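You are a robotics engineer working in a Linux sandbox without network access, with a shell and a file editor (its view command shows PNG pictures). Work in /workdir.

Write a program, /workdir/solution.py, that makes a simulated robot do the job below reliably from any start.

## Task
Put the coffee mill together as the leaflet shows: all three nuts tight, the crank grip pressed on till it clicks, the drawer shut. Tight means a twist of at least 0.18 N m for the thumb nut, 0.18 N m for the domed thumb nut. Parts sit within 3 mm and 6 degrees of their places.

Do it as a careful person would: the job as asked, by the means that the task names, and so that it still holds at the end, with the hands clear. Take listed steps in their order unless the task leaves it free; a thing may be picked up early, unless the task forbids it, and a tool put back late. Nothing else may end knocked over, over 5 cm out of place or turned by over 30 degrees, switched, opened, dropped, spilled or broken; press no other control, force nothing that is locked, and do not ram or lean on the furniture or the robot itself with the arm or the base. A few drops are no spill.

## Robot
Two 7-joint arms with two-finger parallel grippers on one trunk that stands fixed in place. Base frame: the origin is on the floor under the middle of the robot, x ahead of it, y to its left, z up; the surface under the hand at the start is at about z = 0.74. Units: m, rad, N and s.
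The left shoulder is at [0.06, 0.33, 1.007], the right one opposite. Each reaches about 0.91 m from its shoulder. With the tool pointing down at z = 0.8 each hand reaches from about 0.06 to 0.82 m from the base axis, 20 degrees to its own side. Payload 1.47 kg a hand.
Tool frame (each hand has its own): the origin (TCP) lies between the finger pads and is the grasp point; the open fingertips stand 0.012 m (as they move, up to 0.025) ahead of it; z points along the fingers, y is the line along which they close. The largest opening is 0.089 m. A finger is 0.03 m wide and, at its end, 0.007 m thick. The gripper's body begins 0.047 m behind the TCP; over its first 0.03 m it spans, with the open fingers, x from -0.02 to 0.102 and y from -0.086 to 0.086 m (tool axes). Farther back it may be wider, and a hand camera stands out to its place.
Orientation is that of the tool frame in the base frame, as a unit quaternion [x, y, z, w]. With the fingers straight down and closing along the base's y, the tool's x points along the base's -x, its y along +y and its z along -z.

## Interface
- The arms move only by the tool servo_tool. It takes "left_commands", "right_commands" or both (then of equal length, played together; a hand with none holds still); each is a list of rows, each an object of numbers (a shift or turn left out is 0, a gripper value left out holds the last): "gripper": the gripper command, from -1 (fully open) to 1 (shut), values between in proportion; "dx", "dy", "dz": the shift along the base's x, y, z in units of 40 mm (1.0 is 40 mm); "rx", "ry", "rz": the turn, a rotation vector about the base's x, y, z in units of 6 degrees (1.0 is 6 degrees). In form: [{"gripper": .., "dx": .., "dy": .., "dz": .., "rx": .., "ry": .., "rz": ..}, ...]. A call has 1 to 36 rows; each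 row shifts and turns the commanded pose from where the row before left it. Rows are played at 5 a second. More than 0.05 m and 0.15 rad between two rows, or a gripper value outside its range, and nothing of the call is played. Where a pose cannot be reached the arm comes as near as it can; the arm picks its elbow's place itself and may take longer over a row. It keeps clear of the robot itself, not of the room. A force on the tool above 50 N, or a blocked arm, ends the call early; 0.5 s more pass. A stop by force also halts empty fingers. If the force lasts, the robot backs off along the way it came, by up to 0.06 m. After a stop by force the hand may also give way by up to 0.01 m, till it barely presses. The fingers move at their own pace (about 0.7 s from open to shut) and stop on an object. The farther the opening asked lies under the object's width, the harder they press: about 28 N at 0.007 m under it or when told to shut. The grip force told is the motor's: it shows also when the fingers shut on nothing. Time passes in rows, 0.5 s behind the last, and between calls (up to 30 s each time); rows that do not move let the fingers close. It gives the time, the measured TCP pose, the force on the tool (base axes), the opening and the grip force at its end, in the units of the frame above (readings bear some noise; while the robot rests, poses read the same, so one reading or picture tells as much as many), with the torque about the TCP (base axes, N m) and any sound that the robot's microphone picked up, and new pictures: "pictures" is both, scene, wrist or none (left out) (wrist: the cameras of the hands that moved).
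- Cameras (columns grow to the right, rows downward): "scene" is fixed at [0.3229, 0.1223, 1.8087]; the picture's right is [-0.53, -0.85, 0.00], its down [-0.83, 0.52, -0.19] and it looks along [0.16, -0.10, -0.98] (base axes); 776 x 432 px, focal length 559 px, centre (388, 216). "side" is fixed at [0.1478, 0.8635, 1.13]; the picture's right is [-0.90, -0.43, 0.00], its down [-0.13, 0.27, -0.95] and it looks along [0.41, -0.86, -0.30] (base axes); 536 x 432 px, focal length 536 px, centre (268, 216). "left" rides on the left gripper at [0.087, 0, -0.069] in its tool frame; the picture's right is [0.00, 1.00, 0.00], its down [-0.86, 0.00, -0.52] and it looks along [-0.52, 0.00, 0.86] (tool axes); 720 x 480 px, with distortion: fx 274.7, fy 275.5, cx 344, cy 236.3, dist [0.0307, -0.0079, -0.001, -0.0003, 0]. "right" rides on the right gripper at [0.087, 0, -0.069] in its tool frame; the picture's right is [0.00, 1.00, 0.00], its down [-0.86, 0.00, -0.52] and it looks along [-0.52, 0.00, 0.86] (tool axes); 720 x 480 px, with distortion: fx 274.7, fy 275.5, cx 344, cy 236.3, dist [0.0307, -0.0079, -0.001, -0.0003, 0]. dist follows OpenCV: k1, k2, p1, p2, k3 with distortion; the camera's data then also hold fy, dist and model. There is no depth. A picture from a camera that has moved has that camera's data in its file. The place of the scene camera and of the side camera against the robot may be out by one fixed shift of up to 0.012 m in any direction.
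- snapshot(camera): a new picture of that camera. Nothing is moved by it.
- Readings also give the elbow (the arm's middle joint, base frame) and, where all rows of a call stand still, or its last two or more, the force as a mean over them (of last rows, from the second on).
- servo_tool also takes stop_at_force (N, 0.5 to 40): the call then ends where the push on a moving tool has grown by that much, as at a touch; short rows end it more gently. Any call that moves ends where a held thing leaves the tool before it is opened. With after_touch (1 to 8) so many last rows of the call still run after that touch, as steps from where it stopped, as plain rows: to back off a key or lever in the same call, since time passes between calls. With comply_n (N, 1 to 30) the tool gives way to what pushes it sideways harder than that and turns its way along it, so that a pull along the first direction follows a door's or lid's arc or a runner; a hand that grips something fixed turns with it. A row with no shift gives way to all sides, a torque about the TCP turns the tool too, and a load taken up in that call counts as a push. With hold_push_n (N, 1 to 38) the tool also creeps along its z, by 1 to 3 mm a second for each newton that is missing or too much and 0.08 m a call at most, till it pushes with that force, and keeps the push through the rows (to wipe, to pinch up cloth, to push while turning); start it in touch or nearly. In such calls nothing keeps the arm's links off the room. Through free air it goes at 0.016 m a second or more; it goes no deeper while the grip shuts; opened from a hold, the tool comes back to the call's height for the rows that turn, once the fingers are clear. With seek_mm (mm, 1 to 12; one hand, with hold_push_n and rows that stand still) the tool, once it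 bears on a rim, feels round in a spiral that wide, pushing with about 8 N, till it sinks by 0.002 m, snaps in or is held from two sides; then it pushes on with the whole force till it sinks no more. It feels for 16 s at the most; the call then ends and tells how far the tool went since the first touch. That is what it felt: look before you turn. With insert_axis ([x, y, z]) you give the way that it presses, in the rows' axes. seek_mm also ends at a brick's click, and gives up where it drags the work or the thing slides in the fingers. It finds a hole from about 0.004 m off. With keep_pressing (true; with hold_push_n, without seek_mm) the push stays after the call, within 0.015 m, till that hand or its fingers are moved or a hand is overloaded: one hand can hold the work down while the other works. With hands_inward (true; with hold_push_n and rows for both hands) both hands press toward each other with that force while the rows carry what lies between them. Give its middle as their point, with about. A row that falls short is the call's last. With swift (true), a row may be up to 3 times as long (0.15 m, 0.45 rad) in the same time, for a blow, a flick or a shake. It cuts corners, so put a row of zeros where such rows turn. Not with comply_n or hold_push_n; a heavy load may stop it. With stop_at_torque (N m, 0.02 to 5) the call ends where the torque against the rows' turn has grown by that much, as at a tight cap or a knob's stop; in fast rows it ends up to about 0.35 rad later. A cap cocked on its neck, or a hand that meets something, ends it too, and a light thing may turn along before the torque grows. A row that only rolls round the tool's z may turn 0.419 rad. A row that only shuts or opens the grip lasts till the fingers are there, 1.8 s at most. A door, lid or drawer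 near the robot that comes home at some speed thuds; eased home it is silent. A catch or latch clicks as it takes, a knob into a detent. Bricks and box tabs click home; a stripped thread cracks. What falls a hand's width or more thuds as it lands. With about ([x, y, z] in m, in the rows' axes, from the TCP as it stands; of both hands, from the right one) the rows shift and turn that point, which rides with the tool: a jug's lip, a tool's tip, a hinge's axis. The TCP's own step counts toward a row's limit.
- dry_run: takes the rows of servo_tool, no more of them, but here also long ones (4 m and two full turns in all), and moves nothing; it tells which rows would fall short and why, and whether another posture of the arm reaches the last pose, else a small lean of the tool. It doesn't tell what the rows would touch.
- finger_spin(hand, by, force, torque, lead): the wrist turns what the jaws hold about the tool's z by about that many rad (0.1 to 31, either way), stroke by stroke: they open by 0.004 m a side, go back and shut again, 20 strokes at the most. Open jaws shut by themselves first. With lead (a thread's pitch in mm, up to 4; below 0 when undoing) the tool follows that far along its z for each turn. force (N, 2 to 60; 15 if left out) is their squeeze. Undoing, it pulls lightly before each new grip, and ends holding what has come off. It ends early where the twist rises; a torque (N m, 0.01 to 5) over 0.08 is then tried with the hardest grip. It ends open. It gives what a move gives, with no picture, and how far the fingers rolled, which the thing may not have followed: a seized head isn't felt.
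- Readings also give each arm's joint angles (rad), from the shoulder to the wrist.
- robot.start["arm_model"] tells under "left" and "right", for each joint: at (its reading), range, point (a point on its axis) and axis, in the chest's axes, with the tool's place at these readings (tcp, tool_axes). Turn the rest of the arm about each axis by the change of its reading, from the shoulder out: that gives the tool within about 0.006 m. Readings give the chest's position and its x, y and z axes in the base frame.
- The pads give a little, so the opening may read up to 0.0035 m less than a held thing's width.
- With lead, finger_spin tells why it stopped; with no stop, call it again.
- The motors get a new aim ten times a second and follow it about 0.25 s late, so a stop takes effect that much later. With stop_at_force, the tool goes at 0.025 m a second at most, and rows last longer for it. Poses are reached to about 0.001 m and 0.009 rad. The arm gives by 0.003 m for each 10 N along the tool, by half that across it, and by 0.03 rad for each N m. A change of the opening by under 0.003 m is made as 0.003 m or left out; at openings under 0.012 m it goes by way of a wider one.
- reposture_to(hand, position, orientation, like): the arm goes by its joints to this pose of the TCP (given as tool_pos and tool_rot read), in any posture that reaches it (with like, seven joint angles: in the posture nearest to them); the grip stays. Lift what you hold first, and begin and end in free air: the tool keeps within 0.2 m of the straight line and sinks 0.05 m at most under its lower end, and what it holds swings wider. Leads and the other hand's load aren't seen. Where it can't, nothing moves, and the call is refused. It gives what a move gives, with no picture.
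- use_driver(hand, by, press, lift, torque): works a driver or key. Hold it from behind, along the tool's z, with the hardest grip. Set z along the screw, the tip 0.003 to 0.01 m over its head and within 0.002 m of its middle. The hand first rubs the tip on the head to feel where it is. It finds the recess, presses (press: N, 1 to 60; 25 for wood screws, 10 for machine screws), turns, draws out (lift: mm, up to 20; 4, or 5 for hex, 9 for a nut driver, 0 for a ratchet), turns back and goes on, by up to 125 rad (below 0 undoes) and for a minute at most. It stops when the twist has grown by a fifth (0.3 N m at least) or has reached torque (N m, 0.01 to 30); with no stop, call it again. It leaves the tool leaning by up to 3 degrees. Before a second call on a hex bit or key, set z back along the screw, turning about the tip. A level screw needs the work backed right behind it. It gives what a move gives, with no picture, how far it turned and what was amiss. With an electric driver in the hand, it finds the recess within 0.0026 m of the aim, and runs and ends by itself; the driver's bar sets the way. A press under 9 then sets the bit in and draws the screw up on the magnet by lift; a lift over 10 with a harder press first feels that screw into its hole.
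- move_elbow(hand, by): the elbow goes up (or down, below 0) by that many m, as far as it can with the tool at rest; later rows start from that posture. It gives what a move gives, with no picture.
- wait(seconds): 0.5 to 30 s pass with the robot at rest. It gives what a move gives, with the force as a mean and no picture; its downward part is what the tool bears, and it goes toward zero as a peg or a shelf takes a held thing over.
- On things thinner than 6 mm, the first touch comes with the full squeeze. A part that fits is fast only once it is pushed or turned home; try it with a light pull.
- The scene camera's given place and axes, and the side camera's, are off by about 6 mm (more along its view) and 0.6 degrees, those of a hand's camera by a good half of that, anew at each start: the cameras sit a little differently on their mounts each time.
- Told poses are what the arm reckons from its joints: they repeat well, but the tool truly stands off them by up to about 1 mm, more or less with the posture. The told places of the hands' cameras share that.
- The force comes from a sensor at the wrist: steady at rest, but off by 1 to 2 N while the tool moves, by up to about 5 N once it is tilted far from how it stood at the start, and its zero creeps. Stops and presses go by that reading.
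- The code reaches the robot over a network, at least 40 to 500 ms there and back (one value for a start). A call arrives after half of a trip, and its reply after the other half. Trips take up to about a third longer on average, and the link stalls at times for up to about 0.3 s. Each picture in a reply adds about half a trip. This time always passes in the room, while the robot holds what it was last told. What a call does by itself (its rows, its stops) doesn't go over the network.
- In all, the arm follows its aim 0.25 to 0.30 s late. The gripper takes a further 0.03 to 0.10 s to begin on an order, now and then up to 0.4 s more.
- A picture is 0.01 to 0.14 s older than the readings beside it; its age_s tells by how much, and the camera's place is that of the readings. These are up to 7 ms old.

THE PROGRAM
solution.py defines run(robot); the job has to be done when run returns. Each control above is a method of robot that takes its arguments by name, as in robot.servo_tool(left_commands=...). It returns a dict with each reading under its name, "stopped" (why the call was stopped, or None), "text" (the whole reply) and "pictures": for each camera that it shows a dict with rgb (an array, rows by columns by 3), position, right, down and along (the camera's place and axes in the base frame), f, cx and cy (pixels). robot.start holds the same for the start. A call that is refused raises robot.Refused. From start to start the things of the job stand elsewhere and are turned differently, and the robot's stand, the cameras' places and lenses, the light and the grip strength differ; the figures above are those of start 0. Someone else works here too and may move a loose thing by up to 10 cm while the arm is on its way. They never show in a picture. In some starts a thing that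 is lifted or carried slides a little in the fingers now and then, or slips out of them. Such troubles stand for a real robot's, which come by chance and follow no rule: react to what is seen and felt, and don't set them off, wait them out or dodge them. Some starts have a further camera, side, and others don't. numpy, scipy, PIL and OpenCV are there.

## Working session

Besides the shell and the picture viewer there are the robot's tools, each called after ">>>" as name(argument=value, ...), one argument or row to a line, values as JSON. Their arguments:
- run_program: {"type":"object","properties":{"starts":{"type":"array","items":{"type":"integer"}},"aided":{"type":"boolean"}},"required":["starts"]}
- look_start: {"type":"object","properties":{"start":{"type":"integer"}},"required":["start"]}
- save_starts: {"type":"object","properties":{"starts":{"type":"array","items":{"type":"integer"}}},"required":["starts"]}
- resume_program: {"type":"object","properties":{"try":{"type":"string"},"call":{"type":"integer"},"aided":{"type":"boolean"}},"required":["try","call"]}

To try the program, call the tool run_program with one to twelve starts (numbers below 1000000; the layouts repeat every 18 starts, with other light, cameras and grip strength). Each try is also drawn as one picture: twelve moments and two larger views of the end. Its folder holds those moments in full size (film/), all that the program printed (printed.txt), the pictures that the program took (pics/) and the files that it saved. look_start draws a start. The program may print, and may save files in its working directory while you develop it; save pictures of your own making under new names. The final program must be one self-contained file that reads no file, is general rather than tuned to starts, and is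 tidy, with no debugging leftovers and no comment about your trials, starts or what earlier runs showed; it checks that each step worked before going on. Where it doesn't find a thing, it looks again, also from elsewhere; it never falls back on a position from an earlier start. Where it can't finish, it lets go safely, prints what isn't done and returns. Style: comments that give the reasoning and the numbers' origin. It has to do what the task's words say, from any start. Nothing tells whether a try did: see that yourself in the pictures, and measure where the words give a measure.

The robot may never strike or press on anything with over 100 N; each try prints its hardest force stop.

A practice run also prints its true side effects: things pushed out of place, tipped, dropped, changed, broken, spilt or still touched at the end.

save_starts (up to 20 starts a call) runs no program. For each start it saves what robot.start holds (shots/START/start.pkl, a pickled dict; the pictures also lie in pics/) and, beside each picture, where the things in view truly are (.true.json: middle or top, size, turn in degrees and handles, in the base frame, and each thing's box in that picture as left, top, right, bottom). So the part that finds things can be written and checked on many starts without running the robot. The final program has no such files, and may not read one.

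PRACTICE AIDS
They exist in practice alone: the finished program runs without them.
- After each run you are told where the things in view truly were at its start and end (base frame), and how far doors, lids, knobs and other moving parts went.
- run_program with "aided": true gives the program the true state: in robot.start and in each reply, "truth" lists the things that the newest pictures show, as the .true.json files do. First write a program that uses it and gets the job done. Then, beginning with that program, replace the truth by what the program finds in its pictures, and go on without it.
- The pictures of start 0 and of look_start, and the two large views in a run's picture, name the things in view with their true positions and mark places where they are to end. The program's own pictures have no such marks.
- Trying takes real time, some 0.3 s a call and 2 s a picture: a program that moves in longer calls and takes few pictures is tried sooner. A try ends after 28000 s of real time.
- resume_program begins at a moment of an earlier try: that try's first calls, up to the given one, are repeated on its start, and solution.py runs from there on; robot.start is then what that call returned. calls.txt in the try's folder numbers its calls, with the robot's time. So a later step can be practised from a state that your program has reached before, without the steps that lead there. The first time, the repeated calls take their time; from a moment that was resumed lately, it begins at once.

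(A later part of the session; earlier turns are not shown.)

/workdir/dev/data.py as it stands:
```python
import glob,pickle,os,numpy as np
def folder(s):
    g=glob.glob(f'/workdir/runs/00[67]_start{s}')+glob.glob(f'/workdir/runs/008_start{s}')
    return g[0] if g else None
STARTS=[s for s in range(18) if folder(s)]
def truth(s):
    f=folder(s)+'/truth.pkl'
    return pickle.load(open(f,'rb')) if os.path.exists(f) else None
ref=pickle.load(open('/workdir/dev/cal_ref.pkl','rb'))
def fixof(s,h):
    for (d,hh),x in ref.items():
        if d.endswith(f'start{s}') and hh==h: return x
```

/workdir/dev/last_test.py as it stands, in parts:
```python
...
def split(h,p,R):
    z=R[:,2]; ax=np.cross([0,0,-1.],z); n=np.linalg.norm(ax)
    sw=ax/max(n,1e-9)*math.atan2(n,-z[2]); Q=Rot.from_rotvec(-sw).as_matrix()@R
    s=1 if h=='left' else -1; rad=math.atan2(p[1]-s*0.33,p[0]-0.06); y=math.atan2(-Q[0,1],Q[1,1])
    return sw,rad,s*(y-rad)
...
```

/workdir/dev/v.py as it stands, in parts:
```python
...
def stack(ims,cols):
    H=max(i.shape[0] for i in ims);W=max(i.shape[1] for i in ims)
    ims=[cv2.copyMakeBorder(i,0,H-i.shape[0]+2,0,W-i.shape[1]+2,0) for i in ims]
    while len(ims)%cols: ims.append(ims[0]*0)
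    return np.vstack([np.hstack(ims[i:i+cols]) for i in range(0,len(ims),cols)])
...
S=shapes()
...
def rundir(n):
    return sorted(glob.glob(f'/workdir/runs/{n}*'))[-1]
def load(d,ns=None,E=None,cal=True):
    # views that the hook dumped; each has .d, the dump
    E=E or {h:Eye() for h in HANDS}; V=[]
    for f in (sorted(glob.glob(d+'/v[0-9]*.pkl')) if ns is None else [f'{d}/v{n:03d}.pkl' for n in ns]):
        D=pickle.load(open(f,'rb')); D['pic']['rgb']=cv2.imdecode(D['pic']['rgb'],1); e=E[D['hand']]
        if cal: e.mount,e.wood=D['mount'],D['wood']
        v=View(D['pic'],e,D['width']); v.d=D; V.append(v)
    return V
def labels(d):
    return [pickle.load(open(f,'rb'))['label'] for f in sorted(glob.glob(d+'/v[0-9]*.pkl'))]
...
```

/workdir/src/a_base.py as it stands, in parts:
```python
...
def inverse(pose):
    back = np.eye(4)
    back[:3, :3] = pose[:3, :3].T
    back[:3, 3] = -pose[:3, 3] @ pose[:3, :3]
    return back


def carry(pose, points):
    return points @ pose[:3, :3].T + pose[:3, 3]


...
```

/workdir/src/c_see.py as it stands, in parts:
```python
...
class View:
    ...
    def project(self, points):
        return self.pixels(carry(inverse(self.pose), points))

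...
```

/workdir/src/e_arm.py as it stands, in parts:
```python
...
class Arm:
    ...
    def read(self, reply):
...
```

>>> run_program(
  starts=[0,1,2,4,5,6,7,8,9,12,14,15],
  aided=true,
)

```text
start 0: the program ran to its end; ended at 160 s after 74 calls; force stops 0; side effects: none; picture: runs/026_start0/film.png
truly, at the start (base frame, m): coffee mill body middle [0.597, 0.098, 0.791], turned 82.0 degrees; burr spindle middle [0.447, -0.031, 0.808], turned -178.0 degrees; ring burr middle [0.642, -0.049, 0.758], turned 78.0 degrees; red hopper middle [0.568, -0.275, 0.772], turned -90.0 degrees; white bush middle [0.61, 0.423, 0.754], turned 25.0 degrees; thrust washer middle [0.425, -0.2, 0.744], turned -95.0 degrees; crank middle [0.468, -0.23, 0.765], turned 92.0 degrees; grounds drawer middle [0.49, 0.403, 0.772], turned 159.0 degrees; thumb nut middle [0.636, 0.311, 0.756], turned -63.0 degrees; thumb nut middle [0.591, 0.246, 0.756], turned -65.0 degrees; domed thumb nut middle [0.446, -0.125, 0.759], turned 116.0 degrees; crank grip middle [0.509, -0.112, 0.765], turned 163.0 degrees; grey drying board middle [0.54, -0.185, 0.748], turned -90.0 degrees; grey drying board middle [0.57, 0.34, 0.744], turned -90.0 degrees
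truly, at the end (base frame, m): coffee mill body middle [0.597, 0.098, 0.791], turned 82.0 degrees; burr spindle middle [0.447, -0.031, 0.808], turned -178.0 degrees; ring burr middle [0.642, -0.049, 0.758], turned 78.0 degrees; red hopper middle [0.568, -0.275, 0.772], turned -90.0 degrees; white bush middle [0.61, 0.423, 0.754], turned 25.0 degrees; thrust washer middle [0.425, -0.2, 0.744], turned -95.0 degrees; crank middle [0.468, -0.23, 0.765], turned 92.0 degrees; grounds drawer middle [0.49, 0.403, 0.772], turned 159.0 degrees; thumb nut middle [0.636, 0.311, 0.756], turned -63.0 degrees; thumb nut middle [0.591, 0.246, 0.756], turned -65.0 degrees; domed thumb nut middle [0.446, -0.125, 0.759], turned 116.0 degrees; crank grip middle [0.509, -0.112, 0.765], turned 163.0 degrees; grey drying board middle [0.57, 0.34, 0.744], turned -90.0 degrees; grey drying board middle [0.54, -0.185, 0.748], turned -90.0 degrees

start 1: the program ran to its end; ended at 166 s after 78 calls; force stops 0; side effects: none; picture: runs/026_start1/film.png
truly, at the start (base frame, m): coffee mill body middle [0.638, 0.201, 0.791], turned -88.0 degrees; burr spindle middle [0.515, 0.064, 0.808], turned 31.0 degrees; ring burr middle [0.621, 0.024, 0.76], turned 170.0 degrees; red hopper middle [0.618, -0.175, 0.772], turned -90.0 degrees; white bush middle [0.529, 0.438, 0.75], turned 108.0 degrees; thrust washer middle [0.65, -0.056, 0.752], turned 96.0 degrees; crank middle [0.483, -0.156, 0.753], turned 88.0 degrees; grounds drawer middle [0.692, 0.53, 0.772], turned -46.0 degrees; thumb nut middle [0.568, 0.543, 0.756], turned 102.0 degrees; thumb nut middle [0.66, 0.32, 0.748], turned -27.0 degrees; domed thumb nut middle [0.473, 0.001, 0.751], turned 63.0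 degrees; crank grip middle [0.709, -0.069, 0.757], turned -76.0 degrees; grey drying board middle [0.59, -0.085, 0.748], turned -90.0 degrees; grey drying board middle [0.629, 0.468, 0.744], turned -84.0 degrees
truly, at the end (base frame, m): coffee mill body middle [0.638, 0.201, 0.791], turned -88.0 degrees; burr spindle middle [0.515, 0.064, 0.808], turned 31.0 degrees; ring burr middle [0.621, 0.024, 0.76], turned 170.0 degrees; red hopper middle [0.618, -0.175, 0.772], turned -90.0 degrees; white bush middle [0.529, 0.438, 0.75], turned 108.0 degrees; thrust washer middle [0.65, -0.056, 0.752], turned 96.0 degrees; crank middle [0.483, -0.156, 0.753], turned 88.0 degrees; grounds drawer middle [0.692, 0.53, 0.772], turned -46.0 degrees; thumb nut middle [0.568, 0.543, 0.756], turned 102.0 degrees; thumb nut middle [0.66, 0.32, 0.748], turned -27.0 degrees; domed thumb nut middle [0.473, 0.001, 0.751], turned 63.0 degrees; crank grip middle [0.709, -0.069, 0.757], turned -76.0 degrees; grey drying board middle [0.629, 0.468, 0.744], turned -84.0 degrees

start 2: the program ran to its end; ended at 148 s after 69 calls; force stops 0; side effects: none; picture: runs/026_start2/film.png
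truly, at the start (base frame, m): coffee mill body middle [0.66, 0.114, 0.791], turned 108.0 degrees; burr spindle middle [0.546, -0.011, 0.8], turned 163.0 degrees; ring burr middle [0.695, -0.031, 0.76], turned 13.0 degrees; red hopper middle [0.683, -0.284, 0.772], turned -91.0 degrees; white bush middle [0.747, 0.336, 0.754], turned -97.0 degrees; thrust washer middle [0.742, -0.146, 0.752], turned 116.0 degrees; crank middle [0.549, -0.136, 0.754], turned 95.0 degrees; grounds drawer middle [0.601, 0.403, 0.772], turned 104.0 degrees; thumb nut middle [0.75, 0.378, 0.756], turned 80.0 degrees; thumb nut middle [0.609, 0.301, 0.756], turned 164.0 degrees; domed thumb nut middle [0.523, -0.258, 0.751], turned -114.0 degrees; crank grip middle [0.655, -0.172, 0.765], turned 170.0 degrees; grey drying board middle [0.656, -0.193, 0.748], turned -91.0 degrees
truly, at the end (base frame, m): coffee mill body middle [0.66, 0.114, 0.791], turned 108.0 degrees; burr spindle middle [0.546, -0.011, 0.8], turned 163.0 degrees; ring burr middle [0.695, -0.031, 0.76], turned 13.0 degrees; red hopper middle [0.683, -0.284, 0.772], turned -91.0 degrees; white bush middle [0.747, 0.336, 0.754], turned -97.0 degrees; thrust washer middle [0.742, -0.146, 0.752], turned 116.0 degrees; crank middle [0.549, -0.136, 0.754], turned 95.0 degrees; grounds drawer middle [0.601, 0.403, 0.772], turned 104.0 degrees; thumb nut middle [0.75, 0.378, 0.756], turned 80.0 degrees; thumb nut middle [0.609, 0.301, 0.756], turned 164.0 degrees; domed thumb nut middle [0.523, -0.258, 0.751], turned -114.0 degrees; crank grip middle [0.655, -0.172, 0.765], turned 170.0 degrees; grey drying board middle [0.68, 0.349, 0.744], turned -90.0 degrees; coffee mill leaflet middle [0.951, 0.018, 0.873], turned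 -85.0 degrees

start 4: the program ran to its end; ended at 178 s after 76 calls; force stops 0; side effects: none; picture: runs/026_start4/film.png
truly, at the start (base frame, m): coffee mill body middle [0.741, 0.214, 0.791], turned -114.0 degrees; burr spindle middle [0.583, 0.04, 0.8], turned 6.0 degrees; ring burr middle [0.714, 0.015, 0.76], turned 13.0 degrees; red hopper middle [0.721, -0.183, 0.772], turned -90.0 degrees; white bush middle [0.616, 0.343, 0.754], turned -126.0 degrees; thrust washer middle [0.799, -0.041, 0.749], turned 141.0 degrees; crank middle [0.561, -0.114, 0.754], turned 161.0 degrees; grounds drawer middle [0.761, 0.514, 0.772], turned -158.0 degrees; thumb nut middle [0.627, 0.487, 0.756], turned 152.0 degrees; thumb nut middle [0.668, 0.34, 0.756], turned -159.0 degrees; domed thumb nut middle [0.61, -0.02, 0.759], turned 76.0 degrees; crank grip middle [0.685, -0.08, 0.765], turned 75.0 degrees; grey drying board middle [0.693, -0.093, 0.748], turned -90.0 degrees; grey drying board middle [0.7, 0.438, 0.744], turned -88.0 degrees
truly, at the end (base frame, m): coffee mill body middle [0.741, 0.214, 0.791], turned -114.0 degrees; burr spindle middle [0.583, 0.04, 0.8], turned 6.0 degrees; ring burr middle [0.714, 0.015, 0.76], turned 13.0 degrees; red hopper middle [0.721, -0.183, 0.772], turned -90.0 degrees; white bush middle [0.616, 0.343, 0.754], turned -126.0 degrees; thrust washer middle [0.799, -0.041, 0.749], turned 141.0 degrees; crank middle [0.561, -0.114, 0.754], turned 161.0 degrees; grounds drawer middle [0.761, 0.514, 0.772], turned -158.0 degrees; thumb nut middle [0.627, 0.487, 0.756], turned 152.0 degrees; thumb nut middle [0.668, 0.34, 0.756], turned -159.0 degrees; domed thumb nut middle [0.61, -0.02, 0.759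], turned 76.0 degrees; crank grip middle [0.685, -0.08, 0.765], turned 75.0 degrees; grey drying board middle [0.7, 0.438, 0.744], turned -88.0 degrees; coffee mill leaflet middle [0.972, 0.292, 0.873], turned -91.0 degrees

start 5: the program ran to its end; ended at 191 s after 89 calls; force stops 0; side effects: none; picture: runs/026_start5/film.png
truly, at the start (base frame, m): coffee mill body middle [0.633, 0.224, 0.791], turned 47.0 degrees; burr spindle middle [0.464, 0.092, 0.8], turned -126.0 degrees; ring burr middle [0.658, 0.07, 0.756], turned 158.0 degrees; red hopper middle [0.589, -0.174, 0.772], turned -86.0 degrees; white bush middle [0.468, 0.368, 0.75], turned 59.0 degrees; thrust washer middle [0.556, 0.002, 0.752], turned 9.0 degrees; crank middle [0.5, -0.172, 0.764], turned -86.0 degrees; grounds drawer middle [0.521, 0.496, 0.772], turned -109.0 degrees; thumb nut middle [0.638, 0.528, 0.756], turned -110.0 degrees; thumb nut middle [0.682, 0.385, 0.752], turned -95.0 degrees; domed thumb nut middle [0.451, -0.143, 0.752], turned 176.0 degrees; crank grip middle [0.478, -0.036, 0.765], turned 28.0 degrees; grey drying board middle [0.554, -0.086, 0.748], turned -86.0 degrees; grey drying board middle [0.572, 0.453, 0.744], turned -91.0 degrees
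truly, at the end (base frame, m): coffee mill body middle [0.633, 0.224, 0.791], turned 47.0 degrees; burr spindle middle [0.464, 0.092, 0.8], turned -126.0 degrees; ring burr middle [0.658, 0.07, 0.756], turned 158.0 degrees; red hopper middle [0.589, -0.174, 0.772], turned -86.0 degrees; white bush middle [0.468, 0.368, 0.75], turned 59.0 degrees; thrust washer middle [0.556, 0.002, 0.752], turned 9.0 degrees; crank middle [0.5, -0.172, 0.764], turned -86.0 degrees; grounds drawer middle [0.521, 0.496, 0.772], turned -109.0 degrees; thumb nut middle [0.638, 0.528, 0.756], turned -110.0 degrees; thumb nut middle [0.682, 0.385, 0.752], turned -95.0 degrees; domed thumb nut middle [0.451, -0.143, 0.752], turned 176.0 degrees; crank grip middle [0.478, -0.036, 0.765], turned 28.0 degrees; grey drying board middle [0.572, 0.453, 0.744], turned -91.0 degrees; coffee mill leaflet middle [0.896, 0.167, 0.873], turned -90.0 degrees

start 6: the program ran to its end; ended at 184 s after 86 calls; force stops 0; side effects: none; picture: runs/026_start6/film.png
truly, at the start (base frame, m): coffee mill body middle [0.718, 0.201, 0.791], turned 15.0 degrees; burr spindle middle [0.608, 0.127, 0.754], turned 132.0 degrees; ring burr middle [0.753, 0.027, 0.757], turned -159.0 degrees; red hopper middle [0.668, -0.175, 0.772], turned -90.0 degrees; white bush middle [0.55, 0.439, 0.749], turned -93.0 degrees; thrust washer middle [0.653, -0.054, 0.752], turned 87.0 degrees; crank middle [0.519, -0.043, 0.754], turned 119.0 degrees; grounds drawer middle [0.743, 0.53, 0.772], turned -131.0 degrees; thumb nut middle [0.583, 0.375, 0.756], turned 20.0 degrees; thumb nut middle [0.691, 0.405, 0.756], turned -177.0 degrees; domed thumb nut middle [0.552, -0.143, 0.759], turned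 25.0 degrees; crank grip middle [0.752, -0.063, 0.757], turned 164.0 degrees; grey drying board middle [0.64, -0.085, 0.748], turned -90.0 degrees
truly, at the end (base frame, m): coffee mill body middle [0.718, 0.201, 0.791], turned 15.0 degrees; burr spindle middle [0.608, 0.127, 0.754], turned 132.0 degrees; ring burr middle [0.753, 0.027, 0.757], turned -159.0 degrees; red hopper middle [0.668, -0.175, 0.772], turned -90.0 degrees; white bush middle [0.55, 0.439, 0.749], turned -93.0 degrees; thrust washer middle [0.653, -0.054, 0.752], turned 87.0 degrees; crank middle [0.519, -0.043, 0.754], turned 119.0 degrees; grounds drawer middle [0.743, 0.53, 0.772], turned -131.0 degrees; thumb nut middle [0.583, 0.375, 0.756], turned 20.0 degrees; thumb nut middle [0.691, 0.405, 0.756], turned -177.0 degrees; domed thumb nut middle [0.552, -0.143, 0.759], turned 25.0 degrees; crank grip middle [0.752, -0.063, 0.757], turned 164.0 degrees; grey drying board middle [0.663, 0.442, 0.744], turned -88.0 degrees; coffee mill leaflet middle [0.976, 0.272, 0.873], turned -90.0 degrees

start 7: the program ran to its end; ended at 160 s after 78 calls; force stops 0; side effects: none; picture: runs/026_start7/film.png
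truly, at the start (base frame, m): coffee mill body middle [0.655, 0.114, 0.791], turned 167.0 degrees; burr spindle middle [0.535, -0.065, 0.809], turned -90.0 degrees; ring burr middle [0.699, -0.064, 0.757], turned 63.0 degrees; red hopper middle [0.618, -0.275, 0.772], turned -90.0 degrees; white bush middle [0.514, 0.36, 0.754], turned -140.0 degrees; thrust washer middle [0.64, -0.145, 0.752], turned -90.0 degrees; crank middle [0.685, -0.129, 0.76], turned 6.0 degrees; grounds drawer middle [0.656, 0.425, 0.772], turned 46.0 degrees; thumb nut middle [0.599, 0.238, 0.756], turned 74.0 degrees; thumb nut middle [0.551, 0.385, 0.756], turned -74.0 degrees; domed thumb nut middle [0.483, -0.194, 0.752], turned 153.0 degrees; crank grip middle [0.513, -0.137, 0.765], turned 57.0 degrees; grey drying board middle [0.59, -0.185, 0.748], turned -90.0 degrees
truly, at the end (base frame, m): coffee mill body middle [0.655, 0.114, 0.791], turned 167.0 degrees; burr spindle middle [0.535, -0.065, 0.809], turned -90.0 degrees; ring burr middle [0.699, -0.064, 0.757], turned 63.0 degrees; red hopper middle [0.618, -0.275, 0.772], turned -90.0 degrees; white bush middle [0.514, 0.36, 0.754], turned -140.0 degrees; thrust washer middle [0.64, -0.145, 0.752], turned -90.0 degrees; crank middle [0.685, -0.129, 0.76], turned 6.0 degrees; grounds drawer middle [0.656, 0.425, 0.772], turned 46.0 degrees; thumb nut middle [0.599, 0.238, 0.756], turned 74.0 degrees; thumb nut middle [0.551, 0.385, 0.756], turned -74.0 degrees; domed thumb nut middle [0.483, -0.194, 0.752], turned 153.0 degrees; crank grip middle [0.513, -0.137, 0.765], turned 57.0 degrees; grey drying board middle [0.61, 0.336, 0.744], turned -80.0 degrees; coffee mill leaflet middle [0.893, 0.026, 0.873], turned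 -80.0 degrees

start 8: the program ran to its end; ended at 197 s after 75 calls; force stops 0; side effects: none; picture: runs/026_start8/film.png
truly, at the start (base frame, m): coffee mill body middle [0.532, 0.112, 0.791], turned 39.0 degrees; burr spindle middle [0.367, -0.004, 0.754], turned -120.0 degrees; ring burr middle [0.589, -0.055, 0.759], turned 70.0 degrees; red hopper middle [0.518, -0.275, 0.772], turned -90.0 degrees; white bush middle [0.421, 0.291, 0.754], turned 174.0 degrees; thrust washer middle [0.487, -0.143, 0.752], turned 130.0 degrees; crank middle [0.43, -0.267, 0.764], turned -90.0 degrees; grounds drawer middle [0.571, 0.43, 0.772], turned -173.0 degrees; thumb nut middle [0.496, 0.28, 0.756], turned 98.0 degrees; thumb nut middle [0.414, 0.356, 0.756], turned -125.0 degrees; domed thumb nut middle [0.402, -0.099, 0.759], turned -172.0 degrees; crank grip middle [0.378, -0.235, 0.757], turned -30.0 degrees; grey drying board middle [0.507, 0.352, 0.744], turned -98.0 degrees; grey drying board middle [0.49, -0.185, 0.748], turned -90.0 degrees; coffee mill leaflet middle [0.802, 0.038, 0.873], turned -94.0 degrees
truly, at the end (base frame, m): coffee mill body middle [0.532, 0.112, 0.791], turned 39.0 degrees; burr spindle middle [0.367, -0.004, 0.754], turned -120.0 degrees; ring burr middle [0.589, -0.055, 0.759], turned 70.0 degrees; red hopper middle [0.518, -0.275, 0.772], turned -90.0 degrees; white bush middle [0.421, 0.291, 0.754], turned 174.0 degrees; thrust washer middle [0.487, -0.143, 0.752], turned 130.0 degrees; crank middle [0.43, -0.267, 0.764], turned -90.0 degrees; grounds drawer middle [0.571, 0.43, 0.772], turned -173.0 degrees; thumb nut middle [0.496, 0.28, 0.756], turned 98.0 degrees; thumb nut middle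 [0.414, 0.356, 0.756], turned -125.0 degrees; domed thumb nut middle [0.402, -0.099, 0.759], turned -172.0 degrees; crank grip middle [0.378, -0.235, 0.757], turned -30.0 degrees; grey drying board middle [0.507, 0.352, 0.744], turned -98.0 degrees; grey drying board middle [0.49, -0.185, 0.748], turned -90.0 degrees; red napkin middle [0.658, -0.471, 0.761], its own corners [[0.663, -0.452, 0.741], [0.754, -0.495, 0.742], [0.722, -0.39, 0.741], [0.557, -0.434, 0.741]], 33% lying open

start 9: the program ran to its end; ended at 212 s after 90 calls; force stops 0; side effects: none; picture: runs/026_start9/film.png
truly, at the start (base frame, m): coffee mill body middle [0.546, 0.199, 0.791], turned -89.0 degrees; burr spindle middle [0.389, 0.068, 0.8], turned 18.0 degrees; ring burr middle [0.611, 0.048, 0.758], turned 160.0 degrees; red hopper middle [0.537, -0.174, 0.772], turned -90.0 degrees; white bush middle [0.493, 0.33, 0.749], turned -11.0 degrees; thrust washer middle [0.493, -0.077, 0.752], turned 87.0 degrees; crank middle [0.497, 0.017, 0.757], turned 95.0 degrees; grounds drawer middle [0.624, 0.527, 0.772], turned -151.0 degrees; thumb nut middle [0.63, 0.344, 0.751], turned 76.0 degrees; thumb nut middle [0.577, 0.404, 0.756], turned 111.0 degrees; domed thumb nut middle [0.37, -0.055, 0.751], turned -135.0 degrees; crank grip middle [0.594, -0.071, 0.765], turned -7.0 degrees; grey drying board middle [0.508, -0.084, 0.748], turned -90.0 degrees; grey drying board middle [0.535, 0.445, 0.744], turned -94.0 degrees
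truly, at the end (base frame, m): coffee mill body middle [0.546, 0.199, 0.791], turned -89.0 degrees; burr spindle middle [0.389, 0.068, 0.8], turned 18.0 degrees; ring burr middle [0.611, 0.048, 0.758], turned 160.0 degrees; red hopper middle [0.537, -0.174, 0.772], turned -90.0 degrees; white bush middle [0.493, 0.33, 0.749], turned -11.0 degrees; thrust washer middle [0.493, -0.077, 0.752], turned 87.0 degrees; crank middle [0.497, 0.017, 0.757], turned 95.0 degrees; grounds drawer middle [0.624, 0.527, 0.772], turned -151.0 degrees; thumb nut middle [0.63, 0.344, 0.751], turned 76.0 degrees; thumb nut middle [0.577, 0.404, 0.756], turned 111.0 degrees; domed thumb nut middle [0.37, -0.055, 0.751], turned -135.0 degrees; crank grip middle [0.594, -0.071, 0.765], turned -7.0 degrees; grey drying board middle [0.535, 0.445, 0.744], turned -94.0 degrees; red napkin middle [0.658, -0.371, 0.761], its own corners [[0.663, -0.352, 0.741], [0.754, -0.395, 0.742], [0.721, -0.29, 0.741], [0.557, -0.334, 0.741]], 33% lying open

start 12: the program ran to its end; ended at 165 s after 78 calls; force stops 0; side effects: none; picture: runs/026_start12/film.png
truly, at the start (base frame, m): coffee mill body middle [0.591, 0.102, 0.791], turned 98.0 degrees; burr spindle middle [0.469, 0.023, 0.754], turned 26.0 degrees; ring burr middle [0.631, -0.026, 0.76], turned -177.0 degrees; red hopper middle [0.596, -0.272, 0.772], turned -88.0 degrees; white bush middle [0.51, 0.418, 0.754], turned 82.0 degrees; thrust washer middle [0.566, -0.103, 0.752], turned 118.0 degrees; crank middle [0.652, -0.12, 0.757], turned -5.0 degrees; grounds drawer middle [0.662, 0.405, 0.772], turned -21.0 degrees; thumb nut middle [0.449, 0.3, 0.752], turned 93.0 degrees; thumb nut middle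 [0.669, 0.241, 0.748], turned -125.0 degrees; domed thumb nut middle [0.429, -0.211, 0.751], turned 51.0 degrees; crank grip middle [0.424, -0.113, 0.757], turned 120.0 degrees; grey drying board middle [0.564, -0.183, 0.748], turned -88.0 degrees
truly, at the end (base frame, m): coffee mill body middle [0.591, 0.102, 0.791], turned 98.0 degrees; burr spindle middle [0.469, 0.023, 0.754], turned 26.0 degrees; ring burr middle [0.631, -0.026, 0.76], turned -177.0 degrees; red hopper middle [0.596, -0.272, 0.772], turned -88.0 degrees; white bush middle [0.51, 0.418, 0.754], turned 82.0 degrees; thrust washer middle [0.566, -0.103, 0.752], turned 118.0 degrees; crank middle [0.652, -0.12, 0.757], turned -5.0 degrees; grounds drawer middle [0.662, 0.405, 0.772], turned -21.0 degrees; thumb nut middle [0.449, 0.3, 0.752], turned 93.0 degrees; thumb nut middle [0.669, 0.241, 0.748], turned -125.0 degrees; domed thumb nut middle [0.429, -0.211, 0.751], turned 51.0 degrees; crank grip middle [0.424, -0.113, 0.757], turned 120.0 degrees; grey drying board middle [0.567, 0.34, 0.744], turned -94.0 degrees; coffee mill leaflet middle [0.879, 0.023, 0.873], turned -105.0 degrees

start 14: the program ran to its end; ended at 163 s after 78 calls; force stops 0; side effects: none; picture: runs/026_start14/film.png
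truly, at the start (base frame, m): coffee mill body middle [0.635, 0.095, 0.791], turned -80.0 degrees; burr spindle middle [0.485, -0.065, 0.809], turned -90.0 degrees; ring burr middle [0.585, -0.06, 0.76], turned -90.0 degrees; red hopper middle [0.568, -0.275, 0.772], turned -90.0 degrees; white bush middle [0.512, 0.378, 0.754], turned -91.0 degrees; thrust washer middle [0.59, -0.145, 0.752], turned -90.0 degrees; crank middle [0.634, -0.152, 0.758], turned -141.0 degrees; grounds drawer middle [0.615, 0.406, 0.772], turned 96.0 degrees; thumb nut middle [0.561, 0.317, 0.756], turned -168.0 degrees; thumb nut middle [0.627, 0.225, 0.752], turned 173.0 degrees; domed thumb nut middle [0.433, -0.132, 0.752], turned -92.0 degrees; crank grip middle [0.506, -0.172, 0.765], turned -108.0 degrees; grey drying board middle [0.559, 0.344, 0.744], turned -93.0 degrees; grey drying board middle [0.54, -0.185, 0.748], turned -90.0 degrees
truly, at the end (base frame, m): coffee mill body middle [0.635, 0.095, 0.791], turned -80.0 degrees; burr spindle middle [0.485, -0.065, 0.809], turned -90.0 degrees; ring burr middle [0.585, -0.06, 0.76], turned -90.0 degrees; red hopper middle [0.568, -0.275, 0.772], turned -90.0 degrees; white bush middle [0.512, 0.378, 0.754], turned -91.0 degrees; thrust washer middle [0.59, -0.145, 0.752], turned -90.0 degrees; crank middle [0.634, -0.152, 0.758], turned -141.0 degrees; grounds drawer middle [0.615, 0.406, 0.772], turned 96.0 degrees; thumb nut middle [0.561, 0.317, 0.756], turned -168.0 degrees; thumb nut middle [0.627, 0.225, 0.752], turned 173.0 degrees; domed thumb nut middle [0.433, -0.132, 0.752], turned -92.0 degrees; crank grip middle [0.506, -0.172, 0.765], turned -108.0 degrees; grey drying board middle [0.559, 0.344, 0.744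], turned -93.0 degrees; coffee mill leaflet middle [0.852, 0.048, 0.873], turned -87.0 degrees; grey drying board middle [0.54, -0.185, 0.748], turned -90.0 degrees

start 15: the program ran to its end; ended at 175 s after 77 calls; force stops 0; side effects: none; picture: runs/026_start15/film.png
truly, at the start (base frame, m): coffee mill body middle [0.678, 0.241, 0.791], turned -91.0 degrees; burr spindle middle [0.585, 0.085, 0.809], turned -90.0 degrees; ring burr middle [0.663, 0.097, 0.76], turned -30.0 degrees; red hopper middle [0.668, -0.125, 0.772], turned -90.0 degrees; white bush middle [0.775, 0.523, 0.754], turned 83.0 degrees; thrust washer middle [0.69, 0.005, 0.752], turned -90.0 degrees; crank middle [0.58, -0.117, 0.764], turned -90.0 degrees; grounds drawer middle [0.641, 0.531, 0.772], turned 112.0 degrees; thumb nut middle [0.739, 0.448, 0.756], turned 124.0 degrees; thumb nut middle [0.695, 0.388, 0.749], turned -6.0 degrees; domed thumb nut middle [0.52, 0.052, 0.751], turned 35.0 degrees; crank grip middle [0.571, -0.015, 0.765], turned 97.0 degrees; grey drying board middle [0.64, -0.035, 0.748], turned -90.0 degrees
truly, at the end (base frame, m): coffee mill body middle [0.678, 0.241, 0.791], turned -91.0 degrees; burr spindle middle [0.585, 0.085, 0.809], turned -90.0 degrees; ring burr middle [0.663, 0.097, 0.76], turned -30.0 degrees; red hopper middle [0.668, -0.125, 0.772], turned -90.0 degrees; white bush middle [0.775, 0.523, 0.754], turned 83.0 degrees; thrust washer middle [0.69, 0.005, 0.752], turned -90.0 degrees; crank middle [0.58, -0.117, 0.764], turned -90.0 degrees; grounds drawer middle [0.641, 0.531, 0.772], turned 112.0 degrees; thumb nut middle [0.739, 0.448, 0.756], turned 124.0 degrees; thumb nut middle [0.695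, 0.388, 0.749], turned -6.0 degrees; domed thumb nut middle [0.52, 0.052, 0.751], turned 35.0 degrees; crank grip middle [0.571, -0.015, 0.765], turned 97.0 degrees; grey drying board middle [0.697, 0.499, 0.744], turned -81.0 degrees
```

```bash
cd /workdir; sort -n /tmp/mem.txt | tail -1; grep -h "!\|TROUBLE\|cpu" runs/026*/log.txt | cut -c1-200; cat > /tmp/s3.py <<'E'
exec(open('/workdir/dev/v.py').read())
ims=[]
for a in sys.argv[1].split(','):
    s,k=a.split(':'); d=rundir(f'026_start{s}') if s!='1' else '/workdir/runs/026_start1'; L=labels(d); ns=[i for i,l in enumerate(L) if l[0]==k][:3]
    for v in load(d,ns):
        c=np.array(v.d['label'][1]); p=v.project(c); half=S[k].radius*1.2*275/carry(inverse(v.pose),c)[2]; out=int(sys.argv[2]); sc=out/(2*half)
        ims.append(cv2.warpAffine((v.light.clip(0,1)**0.4*255).astype(np.uint8)[:,:,::-1].copy(),np.array([[sc,0,out/2-sc*p[0]],[0,sc,out/2-sc*p[1]]]),(out,out),flags=cv2.INTER_CUBIC))
cv2.imwrite('view/a.png',stack(ims,9))
E
python /tmp/s3.py 0:body,2:body,4:body,5:body,7:body,12:body,0:dome,2:dome,9:dome,5:dome,7:dome,12:dome,6:spindle,8:spindle,12:spindle 190
```

```text
2602
[74 160s] cpu 10.695500527
[78 166s] cpu 10.842147618999999
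[78 164s] cpu 10.233618308
[78 163s] cpu 10.467042150000001
[77 174s] cpu 9.978634105
[69 148s] cpu 10.162957479
[76 178s] cpu 10.659400131
[89 191s] cpu 10.750317925
[86 184s] cpu 10.209593203999999
[78 160s] cpu 10.626027348000001
[75 196s] cpu 9.907234414
[90 212s] cpu 11.074935148
```

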